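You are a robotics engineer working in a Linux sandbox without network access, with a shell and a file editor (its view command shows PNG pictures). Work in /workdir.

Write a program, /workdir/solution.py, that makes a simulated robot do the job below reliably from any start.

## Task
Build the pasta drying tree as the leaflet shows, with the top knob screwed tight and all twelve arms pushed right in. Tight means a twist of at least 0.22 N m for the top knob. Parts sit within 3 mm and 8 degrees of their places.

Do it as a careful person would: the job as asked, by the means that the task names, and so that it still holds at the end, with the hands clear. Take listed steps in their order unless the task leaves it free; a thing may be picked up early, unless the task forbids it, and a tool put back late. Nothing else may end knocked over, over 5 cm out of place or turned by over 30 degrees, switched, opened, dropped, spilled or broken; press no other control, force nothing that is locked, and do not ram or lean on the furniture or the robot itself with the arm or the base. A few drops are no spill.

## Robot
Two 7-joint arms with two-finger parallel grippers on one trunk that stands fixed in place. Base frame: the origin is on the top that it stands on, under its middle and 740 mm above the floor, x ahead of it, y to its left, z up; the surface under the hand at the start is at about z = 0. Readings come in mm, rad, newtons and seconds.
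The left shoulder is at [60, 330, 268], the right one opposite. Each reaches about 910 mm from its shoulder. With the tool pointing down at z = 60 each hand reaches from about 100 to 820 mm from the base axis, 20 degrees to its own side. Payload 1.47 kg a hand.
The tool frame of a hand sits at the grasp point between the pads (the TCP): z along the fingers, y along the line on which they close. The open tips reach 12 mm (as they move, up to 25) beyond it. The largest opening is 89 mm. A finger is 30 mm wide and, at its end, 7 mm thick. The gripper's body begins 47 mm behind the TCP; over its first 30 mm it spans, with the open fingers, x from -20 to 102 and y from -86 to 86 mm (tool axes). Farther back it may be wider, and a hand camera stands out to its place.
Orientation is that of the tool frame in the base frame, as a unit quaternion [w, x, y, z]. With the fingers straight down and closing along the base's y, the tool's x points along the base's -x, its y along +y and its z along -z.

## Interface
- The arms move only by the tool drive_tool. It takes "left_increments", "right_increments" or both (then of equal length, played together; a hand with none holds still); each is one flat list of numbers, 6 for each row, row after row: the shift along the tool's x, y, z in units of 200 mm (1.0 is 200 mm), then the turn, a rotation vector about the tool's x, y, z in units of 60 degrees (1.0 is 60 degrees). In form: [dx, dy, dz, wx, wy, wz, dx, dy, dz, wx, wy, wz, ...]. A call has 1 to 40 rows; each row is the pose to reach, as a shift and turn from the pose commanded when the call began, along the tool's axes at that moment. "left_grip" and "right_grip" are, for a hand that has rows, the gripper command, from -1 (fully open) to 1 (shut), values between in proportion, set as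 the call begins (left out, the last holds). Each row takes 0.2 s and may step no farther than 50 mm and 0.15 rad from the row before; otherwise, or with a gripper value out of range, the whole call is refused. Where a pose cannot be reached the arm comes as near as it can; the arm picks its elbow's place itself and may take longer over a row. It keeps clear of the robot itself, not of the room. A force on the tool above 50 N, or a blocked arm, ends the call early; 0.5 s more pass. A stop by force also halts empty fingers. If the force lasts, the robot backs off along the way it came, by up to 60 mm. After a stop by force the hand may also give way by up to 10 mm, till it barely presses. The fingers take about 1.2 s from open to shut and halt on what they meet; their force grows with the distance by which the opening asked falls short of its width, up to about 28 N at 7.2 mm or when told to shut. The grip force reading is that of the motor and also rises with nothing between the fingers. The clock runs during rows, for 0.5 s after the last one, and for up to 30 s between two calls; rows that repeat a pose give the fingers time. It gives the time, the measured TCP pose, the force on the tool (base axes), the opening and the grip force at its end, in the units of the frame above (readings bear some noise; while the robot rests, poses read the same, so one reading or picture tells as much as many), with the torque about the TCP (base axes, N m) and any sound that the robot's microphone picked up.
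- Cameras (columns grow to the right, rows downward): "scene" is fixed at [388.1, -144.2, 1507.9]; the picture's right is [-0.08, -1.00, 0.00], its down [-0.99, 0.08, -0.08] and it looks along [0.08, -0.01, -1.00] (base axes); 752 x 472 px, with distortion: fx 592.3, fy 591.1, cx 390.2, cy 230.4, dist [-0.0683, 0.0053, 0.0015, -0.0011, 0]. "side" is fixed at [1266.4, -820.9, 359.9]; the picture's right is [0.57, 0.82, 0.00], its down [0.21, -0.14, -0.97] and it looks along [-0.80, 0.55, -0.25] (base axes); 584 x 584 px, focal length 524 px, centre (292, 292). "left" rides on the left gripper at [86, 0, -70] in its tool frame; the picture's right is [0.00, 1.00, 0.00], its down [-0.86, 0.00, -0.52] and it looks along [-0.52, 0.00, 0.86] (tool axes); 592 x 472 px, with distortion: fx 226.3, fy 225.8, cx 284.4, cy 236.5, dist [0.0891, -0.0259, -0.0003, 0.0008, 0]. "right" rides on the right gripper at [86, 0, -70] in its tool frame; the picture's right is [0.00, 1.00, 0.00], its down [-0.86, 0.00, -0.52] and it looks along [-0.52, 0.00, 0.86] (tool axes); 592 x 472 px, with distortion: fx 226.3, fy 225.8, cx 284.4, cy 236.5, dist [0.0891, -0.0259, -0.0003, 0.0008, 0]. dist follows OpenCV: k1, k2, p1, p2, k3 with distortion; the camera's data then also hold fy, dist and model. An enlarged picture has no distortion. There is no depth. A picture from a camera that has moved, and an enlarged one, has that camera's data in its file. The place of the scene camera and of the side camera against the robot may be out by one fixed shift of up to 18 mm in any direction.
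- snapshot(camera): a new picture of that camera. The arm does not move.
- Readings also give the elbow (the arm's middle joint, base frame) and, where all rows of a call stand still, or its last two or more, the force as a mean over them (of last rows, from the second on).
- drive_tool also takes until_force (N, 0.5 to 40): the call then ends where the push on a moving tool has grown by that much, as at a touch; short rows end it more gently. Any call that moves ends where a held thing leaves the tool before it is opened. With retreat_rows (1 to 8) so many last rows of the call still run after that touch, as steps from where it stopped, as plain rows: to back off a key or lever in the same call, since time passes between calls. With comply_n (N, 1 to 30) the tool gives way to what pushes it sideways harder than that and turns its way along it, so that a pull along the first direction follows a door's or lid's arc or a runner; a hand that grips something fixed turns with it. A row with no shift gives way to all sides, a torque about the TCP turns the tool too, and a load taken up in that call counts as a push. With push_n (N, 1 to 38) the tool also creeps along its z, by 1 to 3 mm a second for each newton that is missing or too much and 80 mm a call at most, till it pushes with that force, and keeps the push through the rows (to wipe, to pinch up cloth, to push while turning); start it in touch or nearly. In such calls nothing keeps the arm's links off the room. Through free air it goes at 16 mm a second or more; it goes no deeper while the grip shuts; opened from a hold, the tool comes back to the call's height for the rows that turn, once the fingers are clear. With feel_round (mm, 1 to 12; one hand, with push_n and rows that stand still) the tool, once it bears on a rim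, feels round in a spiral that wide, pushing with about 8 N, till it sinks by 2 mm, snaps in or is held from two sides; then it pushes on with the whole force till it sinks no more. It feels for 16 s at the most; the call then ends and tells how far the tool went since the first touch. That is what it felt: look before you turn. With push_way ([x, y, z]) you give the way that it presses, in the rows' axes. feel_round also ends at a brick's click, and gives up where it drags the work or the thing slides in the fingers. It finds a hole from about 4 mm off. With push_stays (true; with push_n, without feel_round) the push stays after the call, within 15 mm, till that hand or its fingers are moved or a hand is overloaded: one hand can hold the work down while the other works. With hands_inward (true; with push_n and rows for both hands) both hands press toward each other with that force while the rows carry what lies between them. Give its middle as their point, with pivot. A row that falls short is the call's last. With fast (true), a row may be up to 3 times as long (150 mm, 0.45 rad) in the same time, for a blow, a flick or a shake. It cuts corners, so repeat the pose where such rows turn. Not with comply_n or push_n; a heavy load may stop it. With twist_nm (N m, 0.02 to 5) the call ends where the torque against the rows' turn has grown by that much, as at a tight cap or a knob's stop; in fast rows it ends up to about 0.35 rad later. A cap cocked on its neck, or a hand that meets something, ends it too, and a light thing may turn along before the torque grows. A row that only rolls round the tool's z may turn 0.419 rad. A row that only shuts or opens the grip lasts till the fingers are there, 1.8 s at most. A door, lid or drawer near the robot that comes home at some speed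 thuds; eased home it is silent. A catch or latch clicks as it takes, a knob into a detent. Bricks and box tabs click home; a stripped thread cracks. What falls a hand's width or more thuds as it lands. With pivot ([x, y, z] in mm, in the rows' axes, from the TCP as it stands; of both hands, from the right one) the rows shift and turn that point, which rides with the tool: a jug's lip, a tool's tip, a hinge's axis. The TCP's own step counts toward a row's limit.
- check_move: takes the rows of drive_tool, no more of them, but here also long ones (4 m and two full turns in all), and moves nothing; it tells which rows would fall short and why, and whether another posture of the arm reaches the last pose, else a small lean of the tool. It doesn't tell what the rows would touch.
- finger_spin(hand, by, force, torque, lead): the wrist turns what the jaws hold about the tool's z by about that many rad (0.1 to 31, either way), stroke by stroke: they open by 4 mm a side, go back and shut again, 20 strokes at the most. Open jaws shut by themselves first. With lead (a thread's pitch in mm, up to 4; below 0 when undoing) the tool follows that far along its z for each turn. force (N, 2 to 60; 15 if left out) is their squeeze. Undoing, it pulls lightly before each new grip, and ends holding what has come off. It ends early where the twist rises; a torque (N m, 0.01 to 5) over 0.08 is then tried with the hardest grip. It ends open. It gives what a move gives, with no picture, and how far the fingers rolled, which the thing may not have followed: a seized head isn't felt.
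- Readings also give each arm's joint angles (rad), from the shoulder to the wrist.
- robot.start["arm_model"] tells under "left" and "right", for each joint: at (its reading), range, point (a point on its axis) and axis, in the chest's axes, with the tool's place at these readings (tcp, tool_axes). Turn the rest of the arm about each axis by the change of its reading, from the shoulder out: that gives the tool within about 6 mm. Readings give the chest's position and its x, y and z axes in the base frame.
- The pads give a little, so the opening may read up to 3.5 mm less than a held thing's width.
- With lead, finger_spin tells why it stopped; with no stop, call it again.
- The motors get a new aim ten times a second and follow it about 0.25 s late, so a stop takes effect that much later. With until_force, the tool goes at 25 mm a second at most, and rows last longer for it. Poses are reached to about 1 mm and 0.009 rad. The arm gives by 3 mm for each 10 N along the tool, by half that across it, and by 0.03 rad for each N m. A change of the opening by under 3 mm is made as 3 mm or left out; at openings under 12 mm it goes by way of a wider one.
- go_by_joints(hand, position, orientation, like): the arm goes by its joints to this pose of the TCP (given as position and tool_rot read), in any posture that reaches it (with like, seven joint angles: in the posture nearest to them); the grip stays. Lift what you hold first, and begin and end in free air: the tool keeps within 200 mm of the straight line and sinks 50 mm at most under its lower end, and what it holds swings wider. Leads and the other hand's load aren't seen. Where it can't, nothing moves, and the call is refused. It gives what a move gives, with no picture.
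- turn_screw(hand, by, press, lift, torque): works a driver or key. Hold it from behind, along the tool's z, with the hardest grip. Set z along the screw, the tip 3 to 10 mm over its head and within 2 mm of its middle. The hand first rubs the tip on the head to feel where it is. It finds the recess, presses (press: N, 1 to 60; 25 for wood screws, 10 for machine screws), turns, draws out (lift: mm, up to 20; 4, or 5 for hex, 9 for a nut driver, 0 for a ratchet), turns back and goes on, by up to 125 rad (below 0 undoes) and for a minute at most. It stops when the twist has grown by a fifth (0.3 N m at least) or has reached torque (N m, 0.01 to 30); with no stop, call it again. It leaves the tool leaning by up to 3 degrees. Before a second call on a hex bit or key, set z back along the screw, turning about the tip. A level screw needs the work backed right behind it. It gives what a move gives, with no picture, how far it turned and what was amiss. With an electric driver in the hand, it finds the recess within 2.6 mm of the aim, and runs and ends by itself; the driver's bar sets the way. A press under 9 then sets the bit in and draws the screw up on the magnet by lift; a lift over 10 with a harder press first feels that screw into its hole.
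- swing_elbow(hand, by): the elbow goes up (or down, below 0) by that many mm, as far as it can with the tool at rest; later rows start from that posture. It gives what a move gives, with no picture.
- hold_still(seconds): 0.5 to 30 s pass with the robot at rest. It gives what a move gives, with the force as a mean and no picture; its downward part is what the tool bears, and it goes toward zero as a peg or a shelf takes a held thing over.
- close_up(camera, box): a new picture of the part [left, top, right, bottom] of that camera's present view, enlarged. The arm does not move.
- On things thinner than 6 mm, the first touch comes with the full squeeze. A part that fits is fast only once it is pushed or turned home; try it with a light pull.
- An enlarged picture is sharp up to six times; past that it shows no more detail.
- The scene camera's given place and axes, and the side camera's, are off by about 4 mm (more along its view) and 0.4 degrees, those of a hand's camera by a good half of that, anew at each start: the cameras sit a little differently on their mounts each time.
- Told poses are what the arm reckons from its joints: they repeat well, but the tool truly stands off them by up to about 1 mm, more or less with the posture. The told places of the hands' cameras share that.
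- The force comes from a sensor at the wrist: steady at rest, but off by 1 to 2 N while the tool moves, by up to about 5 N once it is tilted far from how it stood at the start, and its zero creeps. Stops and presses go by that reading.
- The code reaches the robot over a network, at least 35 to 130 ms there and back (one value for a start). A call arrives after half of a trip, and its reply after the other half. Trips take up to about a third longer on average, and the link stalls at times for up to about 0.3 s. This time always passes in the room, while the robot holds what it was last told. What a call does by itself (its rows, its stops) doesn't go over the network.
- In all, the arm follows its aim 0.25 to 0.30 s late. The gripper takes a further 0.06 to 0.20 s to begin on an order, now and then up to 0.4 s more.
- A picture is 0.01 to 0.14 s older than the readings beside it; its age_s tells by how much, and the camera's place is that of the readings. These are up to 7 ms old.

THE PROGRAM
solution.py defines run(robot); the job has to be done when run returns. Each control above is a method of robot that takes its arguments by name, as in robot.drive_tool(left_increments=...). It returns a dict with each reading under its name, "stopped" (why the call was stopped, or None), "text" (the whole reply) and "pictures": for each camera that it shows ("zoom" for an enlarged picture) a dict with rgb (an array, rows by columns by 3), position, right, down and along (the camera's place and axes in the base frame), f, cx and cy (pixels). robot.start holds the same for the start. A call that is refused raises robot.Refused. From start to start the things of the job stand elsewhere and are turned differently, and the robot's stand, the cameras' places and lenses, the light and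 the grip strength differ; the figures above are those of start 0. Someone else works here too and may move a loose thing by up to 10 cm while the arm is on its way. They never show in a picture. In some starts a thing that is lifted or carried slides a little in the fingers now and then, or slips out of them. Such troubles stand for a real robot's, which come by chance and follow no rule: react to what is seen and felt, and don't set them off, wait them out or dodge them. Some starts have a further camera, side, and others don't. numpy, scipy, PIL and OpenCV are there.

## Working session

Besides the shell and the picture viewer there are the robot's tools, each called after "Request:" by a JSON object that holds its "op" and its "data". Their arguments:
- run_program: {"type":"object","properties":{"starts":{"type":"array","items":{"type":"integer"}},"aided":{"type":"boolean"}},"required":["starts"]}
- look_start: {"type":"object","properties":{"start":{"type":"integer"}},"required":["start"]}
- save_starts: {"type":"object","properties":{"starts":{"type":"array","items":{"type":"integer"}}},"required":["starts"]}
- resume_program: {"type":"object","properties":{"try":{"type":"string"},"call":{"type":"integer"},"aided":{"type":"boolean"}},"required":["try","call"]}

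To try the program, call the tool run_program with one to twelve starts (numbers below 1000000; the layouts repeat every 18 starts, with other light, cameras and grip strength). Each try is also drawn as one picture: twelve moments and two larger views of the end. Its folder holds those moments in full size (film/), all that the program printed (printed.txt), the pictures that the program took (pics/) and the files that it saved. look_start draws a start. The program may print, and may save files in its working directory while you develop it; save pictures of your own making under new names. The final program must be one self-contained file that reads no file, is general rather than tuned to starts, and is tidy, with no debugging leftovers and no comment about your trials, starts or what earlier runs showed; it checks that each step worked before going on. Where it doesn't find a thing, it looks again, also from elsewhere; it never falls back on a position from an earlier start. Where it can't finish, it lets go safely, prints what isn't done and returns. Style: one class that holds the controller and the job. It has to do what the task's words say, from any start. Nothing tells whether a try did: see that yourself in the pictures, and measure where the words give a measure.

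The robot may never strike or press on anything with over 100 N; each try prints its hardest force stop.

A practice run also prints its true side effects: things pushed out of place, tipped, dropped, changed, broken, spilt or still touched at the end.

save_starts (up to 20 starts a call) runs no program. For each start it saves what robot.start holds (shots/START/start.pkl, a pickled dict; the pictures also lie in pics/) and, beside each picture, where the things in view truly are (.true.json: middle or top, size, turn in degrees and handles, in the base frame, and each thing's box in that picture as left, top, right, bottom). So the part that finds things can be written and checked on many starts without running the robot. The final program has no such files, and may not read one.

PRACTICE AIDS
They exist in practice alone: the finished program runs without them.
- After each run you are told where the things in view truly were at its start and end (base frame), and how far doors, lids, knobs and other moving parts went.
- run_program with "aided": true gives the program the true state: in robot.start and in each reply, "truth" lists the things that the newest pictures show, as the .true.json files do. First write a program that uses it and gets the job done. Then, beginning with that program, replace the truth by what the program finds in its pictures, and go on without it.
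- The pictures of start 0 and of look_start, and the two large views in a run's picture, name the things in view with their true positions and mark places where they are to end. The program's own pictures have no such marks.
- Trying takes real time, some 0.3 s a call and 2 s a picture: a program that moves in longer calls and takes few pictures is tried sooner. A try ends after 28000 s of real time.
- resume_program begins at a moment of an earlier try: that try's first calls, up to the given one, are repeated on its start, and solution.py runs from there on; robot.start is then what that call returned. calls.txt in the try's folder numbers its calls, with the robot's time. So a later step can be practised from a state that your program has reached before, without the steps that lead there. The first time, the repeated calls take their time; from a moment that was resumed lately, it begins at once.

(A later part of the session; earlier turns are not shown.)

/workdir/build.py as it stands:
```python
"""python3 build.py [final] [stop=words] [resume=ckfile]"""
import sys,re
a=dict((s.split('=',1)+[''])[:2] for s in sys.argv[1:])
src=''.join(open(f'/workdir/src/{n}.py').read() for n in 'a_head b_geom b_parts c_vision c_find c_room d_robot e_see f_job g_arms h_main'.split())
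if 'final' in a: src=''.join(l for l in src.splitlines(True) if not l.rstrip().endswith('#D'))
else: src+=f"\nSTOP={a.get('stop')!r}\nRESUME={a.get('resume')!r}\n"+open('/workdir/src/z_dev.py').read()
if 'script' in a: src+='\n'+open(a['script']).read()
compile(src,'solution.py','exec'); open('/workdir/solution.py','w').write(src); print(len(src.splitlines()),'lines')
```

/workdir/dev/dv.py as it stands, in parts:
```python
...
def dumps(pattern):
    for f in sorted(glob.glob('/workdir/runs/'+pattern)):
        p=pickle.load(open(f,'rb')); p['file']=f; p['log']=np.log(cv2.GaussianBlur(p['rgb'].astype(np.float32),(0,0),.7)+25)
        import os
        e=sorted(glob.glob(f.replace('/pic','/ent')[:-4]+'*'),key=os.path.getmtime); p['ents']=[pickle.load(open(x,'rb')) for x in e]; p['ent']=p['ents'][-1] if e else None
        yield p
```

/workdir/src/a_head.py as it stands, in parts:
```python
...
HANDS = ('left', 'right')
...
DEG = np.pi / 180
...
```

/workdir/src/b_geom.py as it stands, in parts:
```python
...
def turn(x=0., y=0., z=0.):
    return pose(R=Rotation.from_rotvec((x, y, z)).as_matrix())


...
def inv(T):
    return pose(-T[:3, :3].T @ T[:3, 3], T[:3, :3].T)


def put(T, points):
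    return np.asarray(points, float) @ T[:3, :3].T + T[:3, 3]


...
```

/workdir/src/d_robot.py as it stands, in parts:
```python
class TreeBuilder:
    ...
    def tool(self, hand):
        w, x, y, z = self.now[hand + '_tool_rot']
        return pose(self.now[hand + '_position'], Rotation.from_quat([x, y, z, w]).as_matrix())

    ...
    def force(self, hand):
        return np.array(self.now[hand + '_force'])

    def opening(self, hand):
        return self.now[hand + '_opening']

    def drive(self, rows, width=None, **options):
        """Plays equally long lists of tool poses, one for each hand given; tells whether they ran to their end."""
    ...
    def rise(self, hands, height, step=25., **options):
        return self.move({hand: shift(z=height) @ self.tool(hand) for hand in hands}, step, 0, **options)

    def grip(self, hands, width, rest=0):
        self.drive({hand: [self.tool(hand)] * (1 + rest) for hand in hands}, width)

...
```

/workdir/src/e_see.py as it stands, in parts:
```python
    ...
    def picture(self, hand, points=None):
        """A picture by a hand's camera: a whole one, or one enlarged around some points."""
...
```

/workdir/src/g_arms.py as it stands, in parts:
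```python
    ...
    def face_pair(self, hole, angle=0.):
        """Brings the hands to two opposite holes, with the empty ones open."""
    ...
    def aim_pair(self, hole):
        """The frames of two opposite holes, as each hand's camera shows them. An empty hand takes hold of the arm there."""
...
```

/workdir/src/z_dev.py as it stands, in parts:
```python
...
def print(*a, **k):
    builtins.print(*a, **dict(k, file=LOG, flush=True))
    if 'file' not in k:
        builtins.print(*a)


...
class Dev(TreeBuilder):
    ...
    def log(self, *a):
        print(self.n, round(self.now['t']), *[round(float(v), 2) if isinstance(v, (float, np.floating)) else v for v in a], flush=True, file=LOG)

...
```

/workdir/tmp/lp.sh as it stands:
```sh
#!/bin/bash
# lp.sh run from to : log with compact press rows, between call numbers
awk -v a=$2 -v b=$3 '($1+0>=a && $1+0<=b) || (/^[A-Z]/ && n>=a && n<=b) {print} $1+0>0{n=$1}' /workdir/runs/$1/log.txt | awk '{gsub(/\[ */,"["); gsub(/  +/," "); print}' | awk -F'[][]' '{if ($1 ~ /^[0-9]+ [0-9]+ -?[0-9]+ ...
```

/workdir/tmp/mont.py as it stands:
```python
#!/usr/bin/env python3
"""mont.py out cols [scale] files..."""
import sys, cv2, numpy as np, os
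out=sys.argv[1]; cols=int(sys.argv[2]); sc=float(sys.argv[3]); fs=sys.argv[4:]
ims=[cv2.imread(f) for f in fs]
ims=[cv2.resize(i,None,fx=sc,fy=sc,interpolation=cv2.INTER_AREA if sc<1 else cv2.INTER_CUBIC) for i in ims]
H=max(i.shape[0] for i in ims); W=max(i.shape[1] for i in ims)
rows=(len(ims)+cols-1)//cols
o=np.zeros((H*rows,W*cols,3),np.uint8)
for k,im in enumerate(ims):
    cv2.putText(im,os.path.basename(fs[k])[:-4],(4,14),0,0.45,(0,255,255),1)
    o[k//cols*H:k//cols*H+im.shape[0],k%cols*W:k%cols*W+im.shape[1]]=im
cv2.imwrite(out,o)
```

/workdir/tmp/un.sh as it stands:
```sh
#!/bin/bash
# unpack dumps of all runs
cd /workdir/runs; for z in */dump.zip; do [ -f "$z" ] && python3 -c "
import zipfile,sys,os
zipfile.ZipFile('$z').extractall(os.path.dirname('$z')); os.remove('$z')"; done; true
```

```bash
cd /workdir; tmp/un.sh; grep -v -E "^[0-9]+ [0-9]+ +-?[0-9]+ \[" runs/025_start40/log.txt | grep -v "  ! " | cut -c1-200 | head -120
```

```text
343 556 == push in 12 arms cpu 1 real 0
343 556 ease [50.  50.  50.   5.6  3.1  2.4  2.1  1.7  4.3  2.8  4.6 50.  50.  50.  50. ]
343 556 pair 9 -114 2.85
343 556 fetch_arm left left [190.12  77.44  22.  ] [3.8, 3.8, 2.8]
350 566 measure arm [188.6   76.79  22.  ] [114.65   0.  ] [0.96, 0.58] (1.0, 21.3, -0.2) True
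353 573 take left arm [-0.27 -0.25 -1.43] 12.2
355 576 fetch_arm right right [ 592.94 -473.11   22.  ] [1.9, 2.2, 2.5, 2.8]
360 582 measure arm [ 592.71 -474.78   22.  ] [138.46   0.  ] [0.98, 0.54] (1.0, 21.5, -0.2) True
363 588 take right arm [ 0.58 -0.14 -0.7 ] 12.2
365 591 face 9 0.0 2.61
376 609   hold left arm 0.7 0.92 [ 0.95 -0.26  1.19 -1.09 -0.8   0.  ] tip [0.08 0.92 2.31] SLID
376 609   locate left [ 0.09 -0.77 -0.21] [-0.07 -0.07 -0.84] [0.94 0.92]
377 609   hold right arm 0.95 0.96 [ 0.69  0.02  1.51  0.18 -1.11  0.  ] tip [-0.52 -0.17  3.05] 
377 609   locate right [-0.43 -0.14 -0.22] [ 0.13 -0.04 -0.59] [0.94 0.95]
416 650   locate left [-0.16 -0.5  -0.27] [-0.17 -0.2   0.  ] [0.87]
416 650 inspect left [13.9   0.44  1.  ] [0.8  0.92 0.92 1.  ]
416 650   locate right [-0.62  0.03 -0.27] [-0.07 -0.01  0.  ] [0.91]
416 650 inspect right [12.93  0.14  1.98] [0.79 0.9  0.82 0.9 ]
438 675 pressed [15.99  6.12] 22.11 [39.77 41.69]
453 689   locate left [ 0.21 -0.46 -0.25] [-0.17 -0.22  0.  ] [0.84]
453 689 inspect left [13.4   0.21  0.14] [0.81 0.92 0.89 1.  ]
453 689   locate right [ 0.01  0.33 -0.33] [0.01 0.04 0.  ] [0.92]
453 689 inspect right [12.84 -0.06  0.1 ] [0.84 0.92 0.85 1.  ]
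454 691 == push in 10 arms cpu 4 real 252
454 691 pair 11 -55 3.77
454 691 fetch_arm left left [-135.98  306.44   22.  ] [1.4, 4.5]
463 707 measure arm [-125.45  282.92   18.31] [45.5  -0.25] [0.35, 0.33, 0.62] (0.62, 18.3, -0.3) False
Could not push in 10 arms: the arm is not where it was
463 707 == push in 10 arms cpu 4 real 269
463 707 pair 11 -55 3.77
463 707 fetch_arm left left [222.86  92.52  22.  ] [14.6, 14.9, 4.0, 5.2]
475 725 measure arm [221.25  91.71  22.  ] [114.5   0. ] [0.92, 0.59] (0.94, 21.8, -0.1) True
479 732 take left arm [ 1.84 -0.14 -2.75] 12.2
481 735 fetch_arm right right [ 616.99 -445.88   22.  ] [3.0, 3.5, 3.8]
486 741 measure arm [ 617.38 -447.17   22.  ] [138.31   0.  ] [0.96, 0.52] (0.99, 21.5, 0.0) True
489 748 take right arm [ 0.96  0.63 -0.83] 12.2
491 750 face 11 0.0 2.71
507 772   hold left arm 0.96 0.96 [ 1.21  0.02  1.03  0.23 -0.96  0.  ] tip [ 0.13 -0.24  2.34] 
507 772   locate left [-0.17 -0.31 -0.32] [-0.01  0.23  0.18] [0.95 0.97 0.   0.96]
508 772   hold right arm 0.96 0.96 [ 1.   -0.14  1.01 -0.38 -1.11  0.  ] tip [-0.21  0.27  2.54] 
508 772   locate right [ 0.25 -0.43 -0.15] [-0.11 -0.08  0.18] [0.94 0.   0.78 0.96]
546 811   locate left [-0.28  0.6  -0.56] [ 0.11  0.29 -0.26] [0.82 0.86 0.96]
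546 811 inspect left [13.04 -0.69 -0.01] [0.86 0.82 0.85 0.92]
546 811   locate right [ 0.34  0.95 -0.46] [ 0.04 -0.17 -0.26] [0.85 0.85 0.86]
546 811 inspect right [12.46 -0.6   0.04] [0.91 0.81 0.91 1.  ]
562 830 pressed [ 9.1  12.59] 21.69 [39.42 39.35]
576 842   locate left [ 0.03 -0.15 -0.51] [0.05 0.24 0.25] [0.8  0.85 0.93]
576 842 inspect left [13.19  0.44 -0.28] [0.9  0.8  0.82 0.7 ]
576 842   locate right [ 0.23  0.12 -0.51] [ 0.14 -0.21  0.21] [0.78 0.81 0.86]
576 842 inspect right [12.68 -0.45 -0.18] [0.84 0.81 0.81 1.  ]
577 844 == push in 8 arms cpu 7 real 501
577 844 face 9 70.0 1.61
585 856   locate left [ 0.19  0.2  -0.11] [ 0.08 -0.33  0.03] [0.78 0.95 0.84 0.   0.84]
586 856   locate right [-0.12  0.26 -0.29] [-0.04 -0.11 -0.09] [0.83 0.   0.85 0.93 0.98]
592 870 turned [70.  70.2] [0.6 3.2 1.2] [-1.  -1.7 -0.6]
594 874 pair 7 -104 2.38
594 874 fetch_arm left left [156.77  62.08  22.  ] [14.1, 14.4, 5.9]
600 881 measure arm [155.49  62.05  22.  ] [114.59   0.  ] [0.97, 0.63] (0.98, 21.3, -0.1) True
604 889 take left arm [ 1.86 -0.6  -2.5 ] 11.8
606 891 fetch_arm right right [ 664.92 -392.17   22.  ] [6.3, 6.1]
611 898 measure arm [ 665.35 -393.36   22.  ] [138.38   0.  ] [0.97, 0.52] (0.98, 21.8, -0.2) True
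614 905 take right arm [ 0.56 -0.57 -1.06] 12.2
616 907 face 7 0.0 2.11
631 931   hold left arm 0.94 0.98 [ 0.94  0.1   0.93  0.34 -1.18 -0.  ] tip [-0.37 -0.28  2.55] 
631 931   locate left [ 0.1  -0.35  0.02] [-0.01 -0.17 -1.07] [0.65 0.54 0.   0.   0.49 0.94]
632 931   hold right arm 0.96 0.95 [ 0.98  0.05  1.18  0.08 -0.94  0.  ] tip [-0.05 -0.03  2.49] 
632 931   locate right [-0.46  0.32  0.11] [0.06 0.1  1.88] [0.71 0.   0.3  0.43 0.   0.96]
713 1023   hold left arm 0.74 0.82 [ 6.77  0.39 -2.25  0.56 -6.36  0.  ] tip [-0.67 -0.26  6.08] SLID
724 1044   hold right arm 0.76 0.82 [ 1.35  0.19 -0.56 -0.14 -1.28  0.  ] tip [-0.05  0.35  1.2 ] 
Could not push in 8 arms: an arm did not go into its hole
728 1052 == push in 8 arms cpu 10 real 823
728 1052 pair 7 -104 2.37
728 1052 fetch_arm left left [221.25  91.71  22.  ] [14.2, 15.1, 3.1]
733 1060 measure arm [220.29  92.01  22.  ] [-65.75   0.  ] [0.91, 0.5] (0.95, 21.6, -0.3) True
737 1067 take left arm [ 1.37 -0.32 -3.02] 11.8
739 1070 fetch_arm right right [ 689.63 -364.29   22.  ] [6.1, 4.2]
745 1079 measure arm [ 690.28 -366.23   22.  ] [138.34   0.  ] [0.88, 0.51] (0.93, 21.4, 0.1) True
748 1086 take right arm [ 0.66  0.99 -1.  ] 12.2
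750 1088 face 7 0.0 2.04
760 1105   hold left arm 0.93 0.93 [ 0.61  0.07  0.59  0.21 -1.11  0.  ] tip [-0.62 -0.16  2.12] 
760 1105   locate left [ 0.19 -0.28 -0.11] [-0.01 -0.16 -0.42] [0.77 0.63 0.   0.   0.38 0.93]
761 1105   hold right arm 0.99 1.0 [ 0.63 -0.09  1.16  0.1  -1.03  0.  ] tip [-0.48 -0.2   2.59] 
761 1105   locate right [ 0.18  0.18 -0.19] [ 0.05 -0.21  2.03] [0.75 0.   0.39 0.36 0.   0.99]
841 1195   hold left arm 0.82 0.82 [ 0.45  0.05 -0.76  0.05 -0.5   0.  ] tip [-0.1  -0.01 -0.07] 
851 1212   hold right arm 0.7 0.82 [ 6.26  0.22 -2.26  0.2  -5.86  0.  ] tip [-0.38 -0.01  5.58] SLID
Could not push in 8 arms: an arm did not go into its hole
855 1219 == push in 8 arms cpu 13 real 1101
855 1219 pair 7 -103 2.36
855 1219 fetch_arm left left [220.29  92.01  22.  ] [14.6, 14.8, 2.4]
858 1221 measure arm [220.36  92.46  22.  ] [-65.64   0.  ] [0.95, 0.56] (0.97, 21.8, -0.3) True
861 1228 take left arm [ 0.05 -0.12 -1.7 ] 11.8
863 1230 fetch_arm right right [ 690.28 -366.23   22.  ] [7.2, 2.0]
866 1232 measure arm [ 689.76 -367.31   22.  ] [138.47   0.  ] [0.92, 0.57] (0.98, 21.2, -0.1) True
869 1239 take right arm [ 0.84  0.16 -1.02] 11.8
871 1242 face 7 0.0 2.01
880 1256   hold left arm 0.89 0.88 [ 0.43 -0.11  0.87 -0.08 -0.92 -0.  ] tip [-0.58 -0.02  2.16] 
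880 1256   locate left [-0.1  -0.16 -0.04] [ 0.11  0.03 -0.71] [0.69 0.53 0.   0.   0.41 0.89]
881 1256   hold right arm 0.94 0.96 [ 1.26 -0.13  1.44 -0.48 -1.01 -0.  ] tip [0.17 0.38 2.84] 
881 1256   locate right [-0.32 -0.23  0.02] [ 0.1  -0.01  6.25] [0.71 0.   0.43 0.44 0.   0.95]
964 1349   hold left arm 0.78 0.82 [-0.34  0.09 -0.6   0.11 -0.49  0.  ] tip [-0.88 -0.03  0.09] 
974 1367   hold right arm 0.74 0.8 [ 3.49 -0.12 -1.84 -0.46 -3.4   0.  ] tip [-0.29  0.39  2.8 ] 
Could not push in 8 arms: an arm did not go into its hole
978 1374 == push in 8 arms cpu 16 real 1350
978 1374 pair 7 -101 2.3
978 1374 fetch_arm left left [220.36  92.46  22.  ] [14.6, 14.8, 2.5]
981 1376 measure arm [220.49  92.49  22.  ] [-65.39   0.  ] [0.95, 0.54] (0.95, 21.6, -0.3) True
985 1384 take left arm [ 1.54 -0.2  -3.04] 11.8
987 1387 fetch_arm right right [ 689.76 -367.31   22.  ] [7.1, 2.1]
990 1389 measure arm [ 690.11 -366.08   20.86] [138.06  -0.04] [0.84, 0.63, 0.98] (0.98, 20.9, -0.0) True
993 1396 take right arm [ 2.14 -0.54 -1.48] 11.8
995 1399 face 7 0.0 2.05
1004 1413   hold left arm 0.91 0.91 [ 0.79 -0.02  0.73  0.06 -0.53  0.  ] tip [ 0.2  -0.09  1.46] 
1004 1413   locate left [-0.13  0.03 -0.01] [-0.04 -0.08 -2.5 ] [0.76 0.62 0.   0.   0.39 0.91]
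1005 1413   hold right arm 0.92 0.97 [ 1.98 -0.17  0.59 -0.51 -0.74 -0.  ] tip [1.17 0.38 1.6 ] 
1005 1413   locate right [ 0.33  0.46 -0.05] [-0.28  0.03  3.49] [0.7  0.   0.27 0.45 0.   0.92]
1088 1506   hold left arm 0.8 0.8 [ 0.08  0.08 -0.91 -0.01 -0.03  0.  ] tip [ 0.04  0.09 -0.86] 
1098 1523   hold right arm 0.74 0.76 [ 0.94 -0.14 -0.69 -0.46 -0.38  0.  ] tip [ 0.52  0.36 -0.16] 
Could not push in 8 arms: an arm did not go into its hole
1102 1531 == push in 8 arms cpu 18 real 1580
1102 1531 pair 7 -100 2.3
```

```bash
cd /workdir; ls runs/025_start40/fit05[789]* runs/025_start40/fit063*; python3 tmp/mont.py tmp/a.png 3 0.6 $(ls runs/025_start40/fit058* runs/025_start40/fit063*); tmp/lp.sh 025_start40 577 680 150; python3 - <<'E'
import sys; sys.path.insert(0,'/workdir/dev')
from dv import *
for p in dumps('025_*/pic0[3-7]*.pkl'):
    print(p['n'],p['by'],[(t['name'][:6],t['yaw'],t.get('tilt')) for t in p['truth'] if 'arm' not in t['name'] or t['centre'][2]>100], np.degrees(np.arctan2(p['tree'][1,0],p['tree'][0,0])).round(1))
E
```

```text
runs/025_start40/fit0576_3.jpg
runs/025_start40/fit0576_4.jpg
runs/025_start40/fit0576_5.jpg
runs/025_start40/fit0576_6.jpg
runs/025_start40/fit0576_7.jpg
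runs/025_start40/fit0576_8.jpg
runs/025_start40/fit0585_9.jpg
runs/025_start40/fit0586_0.jpg
runs/025_start40/fit0631_3.jpg
runs/025_start40/fit0631_4.jpg
runs/025_start40/fit0632_5.jpg
runs/025_start40/fit0632_6.jpg
577 844 == push in 8 arms cpu 7 real 501
577 844 face 9 70.0 1.61
585 856 locate left [0.19 0.2 -0.11] [0.08 -0.33 0.03] [0.78 0.95 0.84 0. 0.84]
586 856 locate right [-0.12 0.26 -0.29] [-0.04 -0.11 -0.09] [0.83 0. 0.85 0.93 0.98]
592 870 turned [70. 70.2] [0.6 3.2 1.2] [-1. -1.7 -0.6]
594 874 pair 7 -104 2.38
594 874 fetch_arm left left [156.77 62.08 22. ] [14.1, 14.4, 5.9]
600 881 measure arm [155.49 62.05 22. ] [114.59 0. ] [0.97, 0.63] (0.98, 21.3, -0.1) True
602 886 ! drive_tool stopped in row 14 (left hand): the force on the tool changed by as much as was asked
604 889 take left arm [1.86 -0.6 -2.5 ] 11.8
606 891 fetch_arm right right [664.92 -392.17 22. ] [6.3, 6.1]
611 898 measure arm [665.35 -393.36 22. ] [138.38 0. ] [0.97, 0.52] (0.98, 21.8, -0.2) True
614 905 take right arm [0.56 -0.57 -1.06] 12.2
616 907 face 7 0.0 2.11
631 931 hold left arm 0.94 0.98 [0.94 0.1 0.93 0.34 -1.18 -0. ] tip [-0.37 -0.28 2.55] 
631 931 locate left [0.1 -0.35 0.02] [-0.01 -0.17 -1.07] [0.65 0.54 0. 0. 0.49 0.94]
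632 931 hold right arm 0.96 0.95 [0.98 0.05 1.18 0.08 -0.94 0. ] tip [-0.05 -0.03 2.49] 
632 931 locate right [-0.46 0.32 0.11] [0.06 0.1 1.88] [0.71 0. 0.3 0.43 0. 0.96]
635 936 8  0.2 -0.1 33. -1.2 1. 32.9 | 0. 0. 0. 0. 0. 0.
636 937 8  -0.4 0.9 31.4 -0.9 -0.2 31.  | -0.3 -0.3 -0.1 -0.4 -0.2 0.3
637 938 8  -0.4 -0.7 29.3 0.3 0.1 29.3 | -0.3 -0.2 0.4 -0.3 -0.2 0.4
638 939 8  -1. -0.6 29.4 0.5 -0. 28.5 | -0.2 0.1 4.7 -0.5 -0.5 5.2
639 940 8  -1.8 -0.6 29.6 -0.3 0.1 28.2 | -0.7 1.1 7.3 -0.8 -0.1 8.1
639 940 -3  -1.8 -0.6 29.6 -0.3 0.1 28.2 | -0.7 1.1 7.3 -0.8 -0.1 8.1
640 941 -3  1.9 -0. 28.7 -0.1 0. 29.7 | -0.2 -0.7 1.7 -0.4 0. 1.6
641 942 -3  1.5 0.8 30.4 -0. -0.4 31.7 | -0.2 -0.1 -0. -0.3 -0.3 -0. 
642 943 -3  0.4 -0.1 33. -0.3 -0.5 33.6 | -0.1 -0.2 0.1 0.1 -0.2 -0.2
643 944 -3  0.3 -0.2 33.9 0.3 -0.6 35.1 | -0.4 -0.1 -0.1 -0.3 0. -0.1
644 945 -3  -0.3 0.6 35.7 -0.1 1. 37.1 | -0.1 -0.1 0. 0.2 0. -0.2
645 946 -3  0. -0.2 37.9 0. -0.3 37.9 | 0. -0.4 -0.3 0. 0. -0.4
646 947 -3  -0.2 -0.4 38.7 0.4 0.6 39.2 | -0.1 0. 0.1 -0.2 -0.2 -0.4
647 948 -3  0.2 -0.6 41.3 -0.4 -1. 41.  | -0.2 -0.3 -0.3 0.1 0.1 -0. 
648 950 -3  -0.1 0.5 42.4 0.4 0.1 42.6 | -0.1 -0.1 -0.2 -0.2 0.1 -0.2
650 952 8  -0.3 -0.3 33.5 0. 1. 33.4 | 0. 0. 0. 0. 0. 0.
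651 953 8  -0.6 0.3 31. -0.4 0.6 31.1 | 0.1 0.2 -0.1 0.2 -0.2 0.3
652 954 8  0.5 0.1 29.4 -0.1 -0.6 29.1 | 0. 0.2 1.6 0.2 -0.1 1.6
653 955 8  -2.6 0.2 29.6 0.1 0.3 28.7 | -0.4 0.6 6.3 -0.8 -0.6 6.2
654 956 8  -1.2 0. 30. 0. 0.3 28.5 | -0.4 1.1 8. -1.1 0.1 7.9
654 956 -3  -1.2 0. 30. 0. 0.3 28.5 | -0.4 1.1 8. -1.1 0.1 7.9
655 957 -3  2. 0.1 28.8 -0. -0.3 29.6 | 0.1 0.1 -0.1 -0.2 0.1 0.1
656 958 -3  1.8 0.2 30.9 -0.6 -0.4 31.  | 0. 0.2 0. -0.4 0. -0.3
657 959 -3  0.1 -0.2 32.7 0.1 -0.5 32.7 | 0.2 0. 0.1 -0.1 -0.2 0. 
658 960 -3  0.1 -0.3 33.9 -0.5 0.3 34.  | 0. 0. 0. -0. -0.1 -0.2
659 962 -3  0.4 -0.2 35.9 1. -0.2 36.4 | 0.1 0.1 -0. 0.3 0.3 -0.5
660 963 -3  -0.3 -0.4 36.7 0. 0.6 37.3 | 0.2 0.1 -0.2 0.1 0.5 -0.3
661 964 -3  -0.5 0.5 39.3 -0. -0.3 38.7 | 0.1 0.1 -0.2 0. 0. 0.1
662 965 -3  0.3 -0.5 40.5 -0.9 -0.2 40.6 | 0.1 0.2 -0.2 0.4 0.2 0. 
663 966 -3  0.9 0.1 42.8 0.3 0.6 41.9 | 0.5 0.2 -0.1 0.1 -0.1 0.3
665 968 8  -1.5 0.4 32.7 0.1 -0.1 33.4 | 0. 0. 0. 0. 0. 0.
666 969 8  -1.1 0.3 31.7 0.2 -0.1 33.4 | -0.1 -0.1 0.1 0. 0.1 0. 
667 970 8  0.7 0.1 29.4 -0.3 0.2 30.5 | -0.1 -0.3 -0.2 -0.2 0. 0. 
668 971 8  -1. 0.3 29.1 0.8 0.1 29.9 | -0.1 0.1 3.1 -0.2 -0.2 2.9
669 972 8  -2.1 0.2 29.7 0.5 0.7 28.9 | -0. 0.6 6.3 -0.6 -0.3 6.2
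670 974 8  -1.8 -0. 29.8 -0.1 0.8 28.8 | -0.2 0.9 8.7 -0.6 0. 8.5
670 974 -3  -1.8 -0. 29.8 -0.1 0.8 28.8 | -0.2 0.9 8.7 -0.6 0. 8.5
671 975 -3  1.9 0.4 29.3 -0.9 -0.9 29.3 | -0.5 0. 2.4 -0.2 1.1 2.7
672 976 -3  1.3 -0.6 31.6 -0.1 -0.6 32.4 | -0.1 -0.2 -0.1 -0.1 -0.3 -0.1
673 977 -3  1. 0.6 33.5 0.6 -0.2 33.8 | -0.3 -0.3 0.1 0.2 -0.2 0.1
674 978 -3  0.3 -0.6 35.1 0.1 -0.6 35.9 | 0. -0.4 -0.2 0.1 -0.2 0.1
675 979 -3  0.3 0.1 36.2 -0.4 0.3 37.1 | -0.2 -0.2 -0.2 -0.3 -0.5 -0.1
676 980 -3  0.8 -0.1 38.3 -0.9 0.6 39.2 | -0. -0.2 -0.1 -0.2 0.2 0.2
677 981 -3  -0.1 -0. 39.3 0.7 -0.3 41.3 | -0.1 -0.3 -0.1 -0.1 -0.3 0.1
678 982 -3  0. -0. 41.2 -0.4 0.3 42.3 | -0.1 -0.3 -0.2 -0.1 -0.1 0. 
680 984 8  -0.2 -0.7 33.3 1. -0.7 33.1 | 0. 0. 0. 0. 0. 0.
350 measure [('marble', 6.0, 0), ('beech ', -114.0, 0), ('noodle', 73.0, 0), ('beech ', -97.0, 0), ('cherry', -175.0, 0), ('walnut', 66.0, 0)] -24.1
360 measure [('marble', 6.0, 0), ('beech ', -114.0, 0), ('noodle', 73.0, 0), ('beech ', -97.0, 0), ('cherry', -175.0, 0), ('walnut', 66.0, 0), ('drying', 114.0, 5)] -24.1
376 check_hold [('marble', 6.0, 0), ('beech ', -114.0, 0), ('noodle', 73.0, 0), ('beech ', -97.0, 0), ('cherry', -175.0, 0), ('drying', -114.0, 6), ('walnut', 66.0, 0), ('drying', -114.0, 6)] -24.1
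377 check_hold [('marble', 6.0, 0), ('beech ', -114.0, 0), ('noodle', 73.0, 0), ('beech ', -97.0, 0), ('cherry', -175.0, 0), ('drying', -114.0, 6), ('walnut', 66.0, 0), ('drying', -114.0, 6)] -24.1
412 inspect_pair [('marble', 6.0, 0), ('beech ', -114.0, 0), ('noodle', 73.0, 0), ('beech ', -96.0, 0), ('cherry', -173.0, 0), ('drying', -113.0, 9), ('walnut', 66.0, 0), ('drying', -114.0, 6)] -24.8
413 inspect_pair [('marble', 6.0, 0), ('beech ', -114.0, 0), ('noodle', 73.0, 0), ('beech ', -96.0, 0), ('cherry', -173.0, 0), ('drying', -113.0, 9), ('walnut', 66.0, 0), ('drying', -114.0, 6)] -24.8
415 inspect_pair [('marble', 6.0, 0), ('beech ', -114.0, 0), ('noodle', 73.0, 0), ('beech ', -96.0, 0), ('cherry', -173.0, 0), ('drying', -113.0, 9), ('walnut', 66.0, 0), ('drying', -114.0, 6)] -24.8
416 inspect_pair [('marble', 6.0, 0), ('beech ', -114.0, 0), ('noodle', 73.0, 0), ('beech ', -96.0, 0), ('cherry', -173.0, 0), ('drying', -113.0, 9), ('walnut', 66.0, 0), ('drying', -114.0, 6)] -24.8
449 inspect_pair [('marble', 6.0, 0), ('beech ', -114.0, 0), ('noodle', 73.0, 0), ('beech ', -97.0, 0), ('cherry', -175.0, 0), ('drying', -115.0, 9), ('walnut', 66.0, 0), ('drying', -115.0, 6)] -24.8
450 inspect_pair [('marble', 6.0, 0), ('beech ', -114.0, 0), ('noodle', 73.0, 0), ('beech ', -97.0, 0), ('cherry', -175.0, 0), ('drying', -115.0, 9), ('walnut', 66.0, 0), ('drying', -115.0, 6)] -24.8
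452 inspect_pair [('marble', 6.0, 0), ('beech ', -114.0, 0), ('noodle', 73.0, 0), ('beech ', -97.0, 0), ('cherry', -175.0, 0), ('drying', -115.0, 9), ('walnut', 66.0, 0), ('drying', -115.0, 6)] -24.8
453 inspect_pair [('marble', 6.0, 0), ('beech ', -114.0, 0), ('noodle', 73.0, 0), ('beech ', -97.0, 0), ('cherry', -175.0, 0), ('drying', -115.0, 9), ('walnut', 66.0, 0), ('drying', -115.0, 6)] -24.8
463 measure [('marble', 6.0, 0), ('beech ', -114.0, 0), ('noodle', 73.0, 0), ('beech ', -97.0, 0), ('cherry', -175.0, 0), ('drying', -115.0, 9), ('walnut', 66.0, 0), ('drying', -115.0, 6)] -24.8
475 measure [('marble', 6.0, 0), ('beech ', -114.0, 0), ('noodle', 73.0, 0), ('beech ', -97.0, 0), ('cherry', -175.0, 0), ('drying', -115.0, 9), ('walnut', 66.0, 0), ('drying', -115.0, 6)] -24.8
486 measure [('marble', 6.0, 0), ('beech ', -114.0, 0), ('noodle', 73.0, 0), ('beech ', -97.0, 0), ('cherry', -175.0, 0), ('drying', -115.0, 9), ('walnut', 66.0, 0), ('drying', 115.0, 8), ('drying', -115.0, 6)] -24.8
507 check_hold [('marble', 6.0, 0), ('beech ', -114.0, 0), ('noodle', 73.0, 0), ('beech ', -97.0, 0), ('cherry', -175.0, 0), ('drying', -55.0, 6), ('drying', -115.0, 9), ('walnut', 66.0, 0), ('drying', -55.0, 8), ('drying', -115.0, 6)] -24.8
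508 check_hold [('marble', 6.0, 0), ('beech ', -114.0, 0), ('noodle', 73.0, 0), ('beech ', -97.0, 0), ('cherry', -175.0, 0), ('drying', -55.0, 6), ('drying', -115.0, 9), ('walnut', 66.0, 0), ('drying', -55.0, 8), ('drying', -115.0, 6)] -24.8
542 inspect_pair [('marble', 6.0, 0), ('beech ', -115.0, 0), ('noodle', 73.0, 0), ('beech ', -98.0, 0), ('cherry', -175.0, 0), ('drying', -55.0, 6), ('drying', -115.0, 9), ('walnut', 65.0, 0), ('drying', -55.0, 9), ('drying', -115.0, 6)] -24.6
543 inspect_pair [('marble', 6.0, 0), ('beech ', -115.0, 0), ('noodle', 73.0, 0), ('beech ', -98.0, 0), ('cherry', -175.0, 0), ('drying', -55.0, 6), ('drying', -115.0, 9), ('walnut', 65.0, 0), ('drying', -55.0, 9), ('drying', -115.0, 6)] -24.6
545 inspect_pair [('marble', 6.0, 0), ('beech ', -115.0, 0), ('noodle', 73.0, 0), ('beech ', -98.0, 0), ('cherry', -175.0, 0), ('drying', -55.0, 6), ('drying', -115.0, 9), ('walnut', 65.0, 0), ('drying', -55.0, 9), ('drying', -115.0, 6)] -24.6
546 inspect_pair [('marble', 6.0, 0), ('beech ', -115.0, 0), ('noodle', 73.0, 0), ('beech ', -98.0, 0), ('cherry', -175.0, 0), ('drying', -55.0, 6), ('drying', -115.0, 9), ('walnut', 65.0, 0), ('drying', -55.0, 9), ('drying', -115.0, 6)] -24.6
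572 inspect_pair [('marble', 6.0, 0), ('beech ', -115.0, 0), ('noodle', 73.0, 0), ('beech ', -97.0, 0), ('cherry', -175.0, 0), ('drying', -55.0, 6), ('drying', -115.0, 9), ('walnut', 65.0, 0), ('drying', -55.0, 9), ('drying', -115.0, 6)] -24.9
573 inspect_pair [('marble', 6.0, 0), ('beech ', -115.0, 0), ('noodle', 73.0, 0), ('beech ', -97.0, 0), ('cherry', -175.0, 0), ('drying', -55.0, 6), ('drying', -115.0, 9), ('walnut', 65.0, 0), ('drying', -55.0, 9), ('drying', -115.0, 6)] -24.9
575 inspect_pair [('marble', 6.0, 0), ('beech ', -115.0, 0), ('noodle', 73.0, 0), ('beech ', -97.0, 0), ('cherry', -175.0, 0), ('drying', -55.0, 6), ('drying', -115.0, 9), ('walnut', 65.0, 0), ('drying', -55.0, 9), ('drying', -115.0, 6)] -24.9
576 inspect_pair [('marble', 6.0, 0), ('beech ', -115.0, 0), ('noodle', 73.0, 0), ('beech ', -97.0, 0), ('cherry', -175.0, 0), ('drying', -55.0, 6), ('drying', -115.0, 9), ('walnut', 65.0, 0), ('drying', -55.0, 9), ('drying', -115.0, 6)] -24.9
585 aim_pair [('marble', 6.0, 0), ('beech ', -115.0, 0), ('noodle', 73.0, 0), ('beech ', -97.0, 0), ('cherry', -175.0, 0), ('drying', -55.0, 6), ('drying', -115.0, 9), ('walnut', 65.0, 0), ('drying', -55.0, 9), ('drying', -115.0, 6)] -24.7
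586 aim_pair [('marble', 6.0, 0), ('beech ', -115.0, 0), ('noodle', 73.0, 0), ('beech ', -97.0, 0), ('cherry', -175.0, 0), ('drying', -55.0, 6), ('drying', -115.0, 9), ('walnut', 65.0, 0), ('drying', -55.0, 9), ('drying', -115.0, 6)] -24.7
600 measure [('marble', 57.0, 0), ('beech ', -61.0, 0), ('noodle', 124.0, 1), ('beech ', -44.0, 0), ('cherry', -121.0, 0), ('drying', -1.0, 6), ('drying', -59.0, 11), ('walnut', 116.0, 0), ('drying', -1.0, 9), ('drying', -60.0, 7)] 45.5
611 measure [('marble', 57.0, 0), ('beech ', -61.0, 0), ('noodle', 124.0, 1), ('beech ', -44.0, 0), ('cherry', -121.0, 0), ('drying', -1.0, 6), ('drying', -59.0, 11), ('walnut', 116.0, 0), ('drying', -1.0, 9), ('drying', -60.0, 7)] 45.5
631 check_hold [('marble', 57.0, 0), ('beech ', -61.0, 0), ('noodle', 124.0, 1), ('beech ', -44.0, 0), ('cherry', -121.0, 0), ('drying', -105.0, 5), ('drying', -1.0, 6), ('drying', -59.0, 11), ('walnut', 116.0, 0), ('drying', -1.0, 9), ('drying', -60.0, 7)] 45.5
632 check_hold [('marble', 57.0, 0), ('beech ', -61.0, 0), ('noodle', 124.0, 1), ('beech ', -44.0, 0), ('cherry', -121.0, 0), ('drying', -105.0, 5), ('drying', -1.0, 6), ('drying', -59.0, 11), ('walnut', 116.0, 0), ('drying', -1.0, 9), ('drying', -60.0, 7)] 45.5
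713 check_hold [('marble', 57.0, 0), ('beech ', -62.0, 0), ('noodle', 124.0, 0), ('beech ', -42.0, 0), ('cherry', -119.0, 0), ('drying', -103.0, 8), ('drying', 1.0, 6), ('drying', -57.0, 11), ('walnut', 119.0, 0), ('drying', 0.0, 9), ('drying', -58.0, 7)] 45.9
724 check_hold [('marble', 57.0, 0), ('beech ', -62.0, 0), ('noodle', 124.0, 0), ('beech ', -42.0, 0), ('cherry', -119.0, 0), ('drying', -66.0, 8), ('drying', 1.0, 6), ('drying', -57.0, 11), ('walnut', 119.0, 0), ('drying', 0.0, 9), ('drying', -58.0, 7)] 45.9
733 measure [('marble', 57.0, 0), ('beech ', -62.0, 0), ('noodle', 124.0, 0), ('beech ', -42.0, 0), ('cherry', -119.0, 0), ('drying', 1.0, 6), ('drying', -57.0, 11), ('walnut', 119.0, 0), ('drying', 0.0, 9), ('drying', -58.0, 7)] 45.9
745 measure [('marble', 57.0, 0), ('beech ', -62.0, 0), ('noodle', 124.0, 0), ('beech ', -42.0, 0), ('cherry', -119.0, 0), ('drying', -66.0, 11), ('drying', 1.0, 6), ('drying', -57.0, 11), ('walnut', 119.0, 0), ('drying', 0.0, 9), ('drying', -58.0, 7)] 45.9
760 check_hold [('marble', 57.0, 0), ('beech ', -63.0, 0), ('noodle', 123.0, 0), ('beech ', -40.0, 0), ('cherry', -123.0, 0), ('drying', -104.0, 8), ('drying', 76.0, 12), ('drying', -3.0, 6), ('drying', -61.0, 11), ('walnut', 117.0, 0), ('drying', -4.0, 9), ('drying', -62.0, 7)] 45.9
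761 check_hold [('marble', 57.0, 0), ('beech ', -63.0, 0), ('noodle', 123.0, 0), ('beech ', -40.0, 0), ('cherry', -123.0, 0), ('drying', -104.0, 8), ('drying', 76.0, 12), ('drying', -3.0, 6), ('drying', -61.0, 11), ('walnut', 117.0, 0), ('drying', -4.0, 9), ('drying', -62.0, 7)] 45.9
```

View /workdir/tmp/a.png

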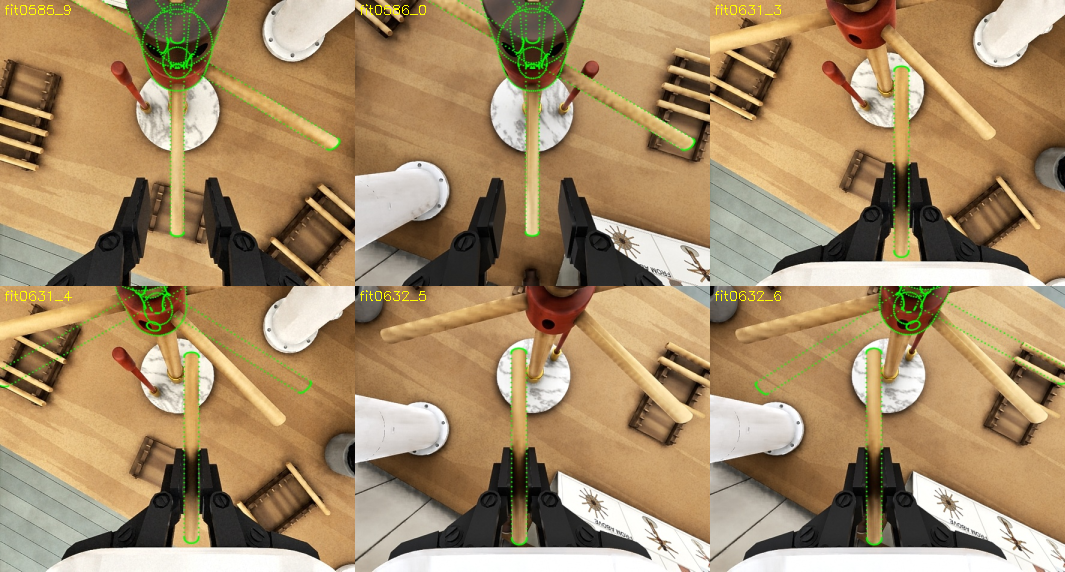

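```bash
cd /workdir; cat > tmp/s1.py <<'E'

def script(b):
    def tell(w):
        b.picture('right')
        b.log(w, [(t['name'][:6], t['yaw'], np.round(t['centre']).tolist() if 'arm' in t['name'] else '') for t in b.truth if t['name'][:6] in ('marble','cherry') or ('arm' in t['name'] and t['centre'][2] > 100)], b.force('left'), b.force('right'), b.now['left_torque'], b.now['right_torque'], b.opening('left'), b.opening('right'))
    b.face_pair(9, 70 * DEG)
    b.aim_pair(9)
    tell('gripped')
    before = {hand: b.tool(hand) for hand in HANDS}
    for a0 in range(0, 70, 14):
        turns = [b.tree @ turn(z=a) @ inv(b.tree) for a in np.linspace(a0, a0 + 14, 8)[1:] * DEG]
        b.drive({hand: [T @ before[hand] for T in turns + turns[-1:] * 2] for hand in HANDS}, until_force=12)
        tell(a0 + 14)
        b.log([put(inv(b.tree), b.tool(h)[:3, 3]) for h in HANDS])
    b.grip(HANDS, 34, 1)
    tell('opened')
    b.rise(HANDS, 75, 15)
    tell('risen')
E
python3 build.py resume=/workdir/runs/025_start40/ck0577.pkl script=tmp/s1.py; grep -n -m3 -E "^(577|578|592) " runs/025_start40/calls.txt | cut -c1-200
```

```text
1961 lines
577:577 844.2 s drive_tool
578:578 845.8 s go_by_joints
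592:592 870.5 s drive_tool
```

Request:
{"op": "resume_program", "data": {"try": "025_start40", "call": 577, "aided": true}}

```text
start 40: the program ran to its end; ended at 881 s after 29 calls; force stops 0; side effects: none; picture: runs/026_start40/film.png
truly, at the start (base frame, mm): marble foot middle [348.0, -279.0, 22.0], turned 6.0 degrees; beech post middle [437.0, -50.0, 30.0], turned 51.0 degrees; noodle wand middle [417.0, -102.0, 21.0], turned 51.0 degrees; beech spacer middle [211.0, -90.0, 10.0], turned -163.0 degrees; cherry hub middle [500.0, -369.0, 14.0], turned -143.0 degrees; drying arm middle [713.0, -340.0, 22.0], turned 138.0 degrees; drying arm middle [689.0, -367.0, 22.0], turned 138.0 degrees; drying arm middle [665.0, -394.0, 22.0], turned 138.0 degrees; drying arm middle [641.0, -421.0, 22.0], turned 138.0 degrees; drying arm middle [617.0, -448.0, 22.0], turned 138.0 degrees; drying arm middle [593.0, -475.0, 22.0], turned 138.0 degrees; walnut hub middle [610.0, -211.0, 14.0], turned 118.0 degrees; drying arm middle [288.0, 123.0, 22.0], turned 115.0 degrees; drying arm middle [255.0, 108.0, 22.0], turned 115.0 degrees; drying arm middle [221.0, 93.0, 22.0], turned 115.0 degrees; drying arm middle [188.0, 78.0, 22.0], turned 115.0 degrees
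truly, at the end (base frame, mm): marble foot middle [349.0, -278.0, 22.0], turned 57.0 degrees; beech post middle [349.0, -279.0, 157.0], turned -62.0 degrees; noodle wand middle [404.0, -250.0, 108.0], turned 124.0 degrees; beech spacer middle [349.0, -279.0, 247.0], turned -45.0 degrees; cherry hub middle [349.0, -279.0, 223.0], turned -123.0 degrees; drying arm middle [714.0, -340.0, 22.0], turned 138.0 degrees; drying arm middle [690.0, -367.0, 22.0], turned 138.0 degrees; drying arm middle [666.0, -394.0, 22.0], turned 138.0 degrees; drying arm middle [642.0, -420.0, 22.0], turned 138.0 degrees; drying arm middle [570.0, -320.0, 6.0], turned -77.0 degrees; drying arm middle [391.0, -356.0, 224.0], turned -61.0 degrees; walnut hub middle [349.0, -279.0, 271.0], turned 115.0 degrees; drying arm middle [286.0, 122.0, 22.0], turned 115.0 degrees; drying arm middle [254.0, 107.0, 22.0], turned 115.0 degrees; drying arm middle [253.0, -272.0, 218.0], turned -4.0 degrees; drying arm middle [308.0, -201.0, 224.0], turned -62.0 degrees
```

```bash
cd /workdir; tmp/un.sh; cut -c1-420 runs/026_start40/log.txt
```

```text
577 845 face 9 70.0 1.61
585 855   locate left [ 1.07  0.12 -0.02] [ 0.14 -0.19  0.61] [0.78 0.82 0.42 0.   0.27]
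586 855   locate right [ 0.45  0.19 -0.32] [0.07 0.15 0.6 ] [0.83 0.   0.5  0.93 0.33]
592 863 gripped [('marble', 5.0, ''), ('cherry', -174.0, ''), ('drying', -114.0, [313.0, -360.0, 222.0]), ('drying', -55.0, [293.0, -201.0, 218.0]), ('drying', -114.0, [385.0, -199.0, 223.0])] [-0.1  1.1  0.7] [-0.3 -0.7  1.4] [0.27, -0.16, 0.05] [0.05, -0.01, -0.03] 12.2 12.2
594 866 14 [('marble', 5.0, ''), ('cherry', -162.0, ''), ('drying', -100.0, [333.0, -366.0, 222.0]), ('drying', -42.0, [278.0, -214.0, 218.0]), ('drying', -100.0, [365.0, -192.0, 223.0])] [1.9 1.4 0.7] [-1.4 -1.6 -0.3] [0.09, -0.07, 0.09] [-0.02, 0.08, -0.01] 12.2 12.2
594 866 [array([-26.45, 109.4 , 235.  ]), array([  26.88, -109.47,  235.1 ])]
596 868 28 [('marble', 15.0, ''), ('cherry', -148.0, ''), ('drying', -86.0, [354.0, -367.0, 222.0]), ('drying', -28.0, [264.0, -233.0, 218.0]), ('drying', -86.0, [343.0, -191.0, 223.0])] [2.6 1.5 0.7] [-2.9 -1.9  0.5] [0.07, -0.07, 0.02] [0.04, 0.12, 0.17] 12.2 11.8
596 868 [array([-53.1 ,  99.92, 234.6 ]), array([ 52.22, -99.25, 235.1 ])]
598 871 42 [('marble', 30.0, ''), ('cherry', -134.0, ''), ('drying', -72.0, [376.0, -363.0, 221.0]), ('drying', -14.0, [255.0, -256.0, 218.0]), ('drying', -72.0, [323.0, -195.0, 223.0])] [2.3 1.6 0.8] [-2.5 -1.5  1. ] [0.1, -0.02, 0.07] [-0.01, 0.2, 0.14] 12.2 11.8
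598 871 [array([-74.99,  83.69, 235.2 ]), array([ 75.11, -84.55, 234.4 ])]
600 874 56 [('marble', 43.0, ''), ('cherry', -120.0, ''), ('drying', -58.0, [396.0, -355.0, 222.0]), ('drying', 0.0, [253.0, -280.0, 218.0]), ('drying', -58.0, [303.0, -205.0, 223.0])] [0.9 5.3 2.7] [-2.  -3.9 -0.3] [-0.04, -0.06, 0.01] [-0.06, 0.07, 0.33] 11.8 12.2
600 874 [array([-92.61,  62.57, 235.1 ]), array([ 93.78, -64.06, 234.9 ])]
602 876 70 [('marble', 57.0, ''), ('cherry', -106.0, ''), ('drying', -44.0, [413.0, -340.0, 222.0]), ('drying', 14.0, [256.0, -302.0, 218.0]), ('drying', -44.0, [286.0, -217.0, 223.0])] [2.  3.4 2.6] [-2.9 -2.2 -0.4] [-0.07, -0.11, 0.03] [-0.06, 0.13, 0.29] 11.8 12.2
602 876 [array([-105.86,   39.02,  235.2 ]), array([106.25, -38.01, 234.6 ])]
604 879 opened [('marble', 57.0, ''), ('cherry', -111.0, ''), ('drying', -49.0, [407.0, -346.0, 221.0]), ('drying', 8.0, [254.0, -293.0, 218.0]), ('drying', -49.0, [293.0, -211.0, 223.0])] [0.5 0.9 0.9] [-0.8 -0.6 -0.3] [0.05, 0.07, 0.0] [-0.04, 0.09, 0.0] 33.8 33.8
606 880 risen [('marble', 57.0, ''), ('cherry', -123.0, ''), ('drying', -61.0, [391.0, -356.0, 224.0]), ('drying', -4.0, [253.0, -272.0, 218.0]), ('drying', -62.0, [308.0, -201.0, 224.0])] [-0.1  0.   0.7] [ 0.  -0.2 -0.3] [0.05, 0.04, 0.03] [0.01, 0.05, -0.01] 33.4 33.4
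606 880 end cpu 2 real 106
```

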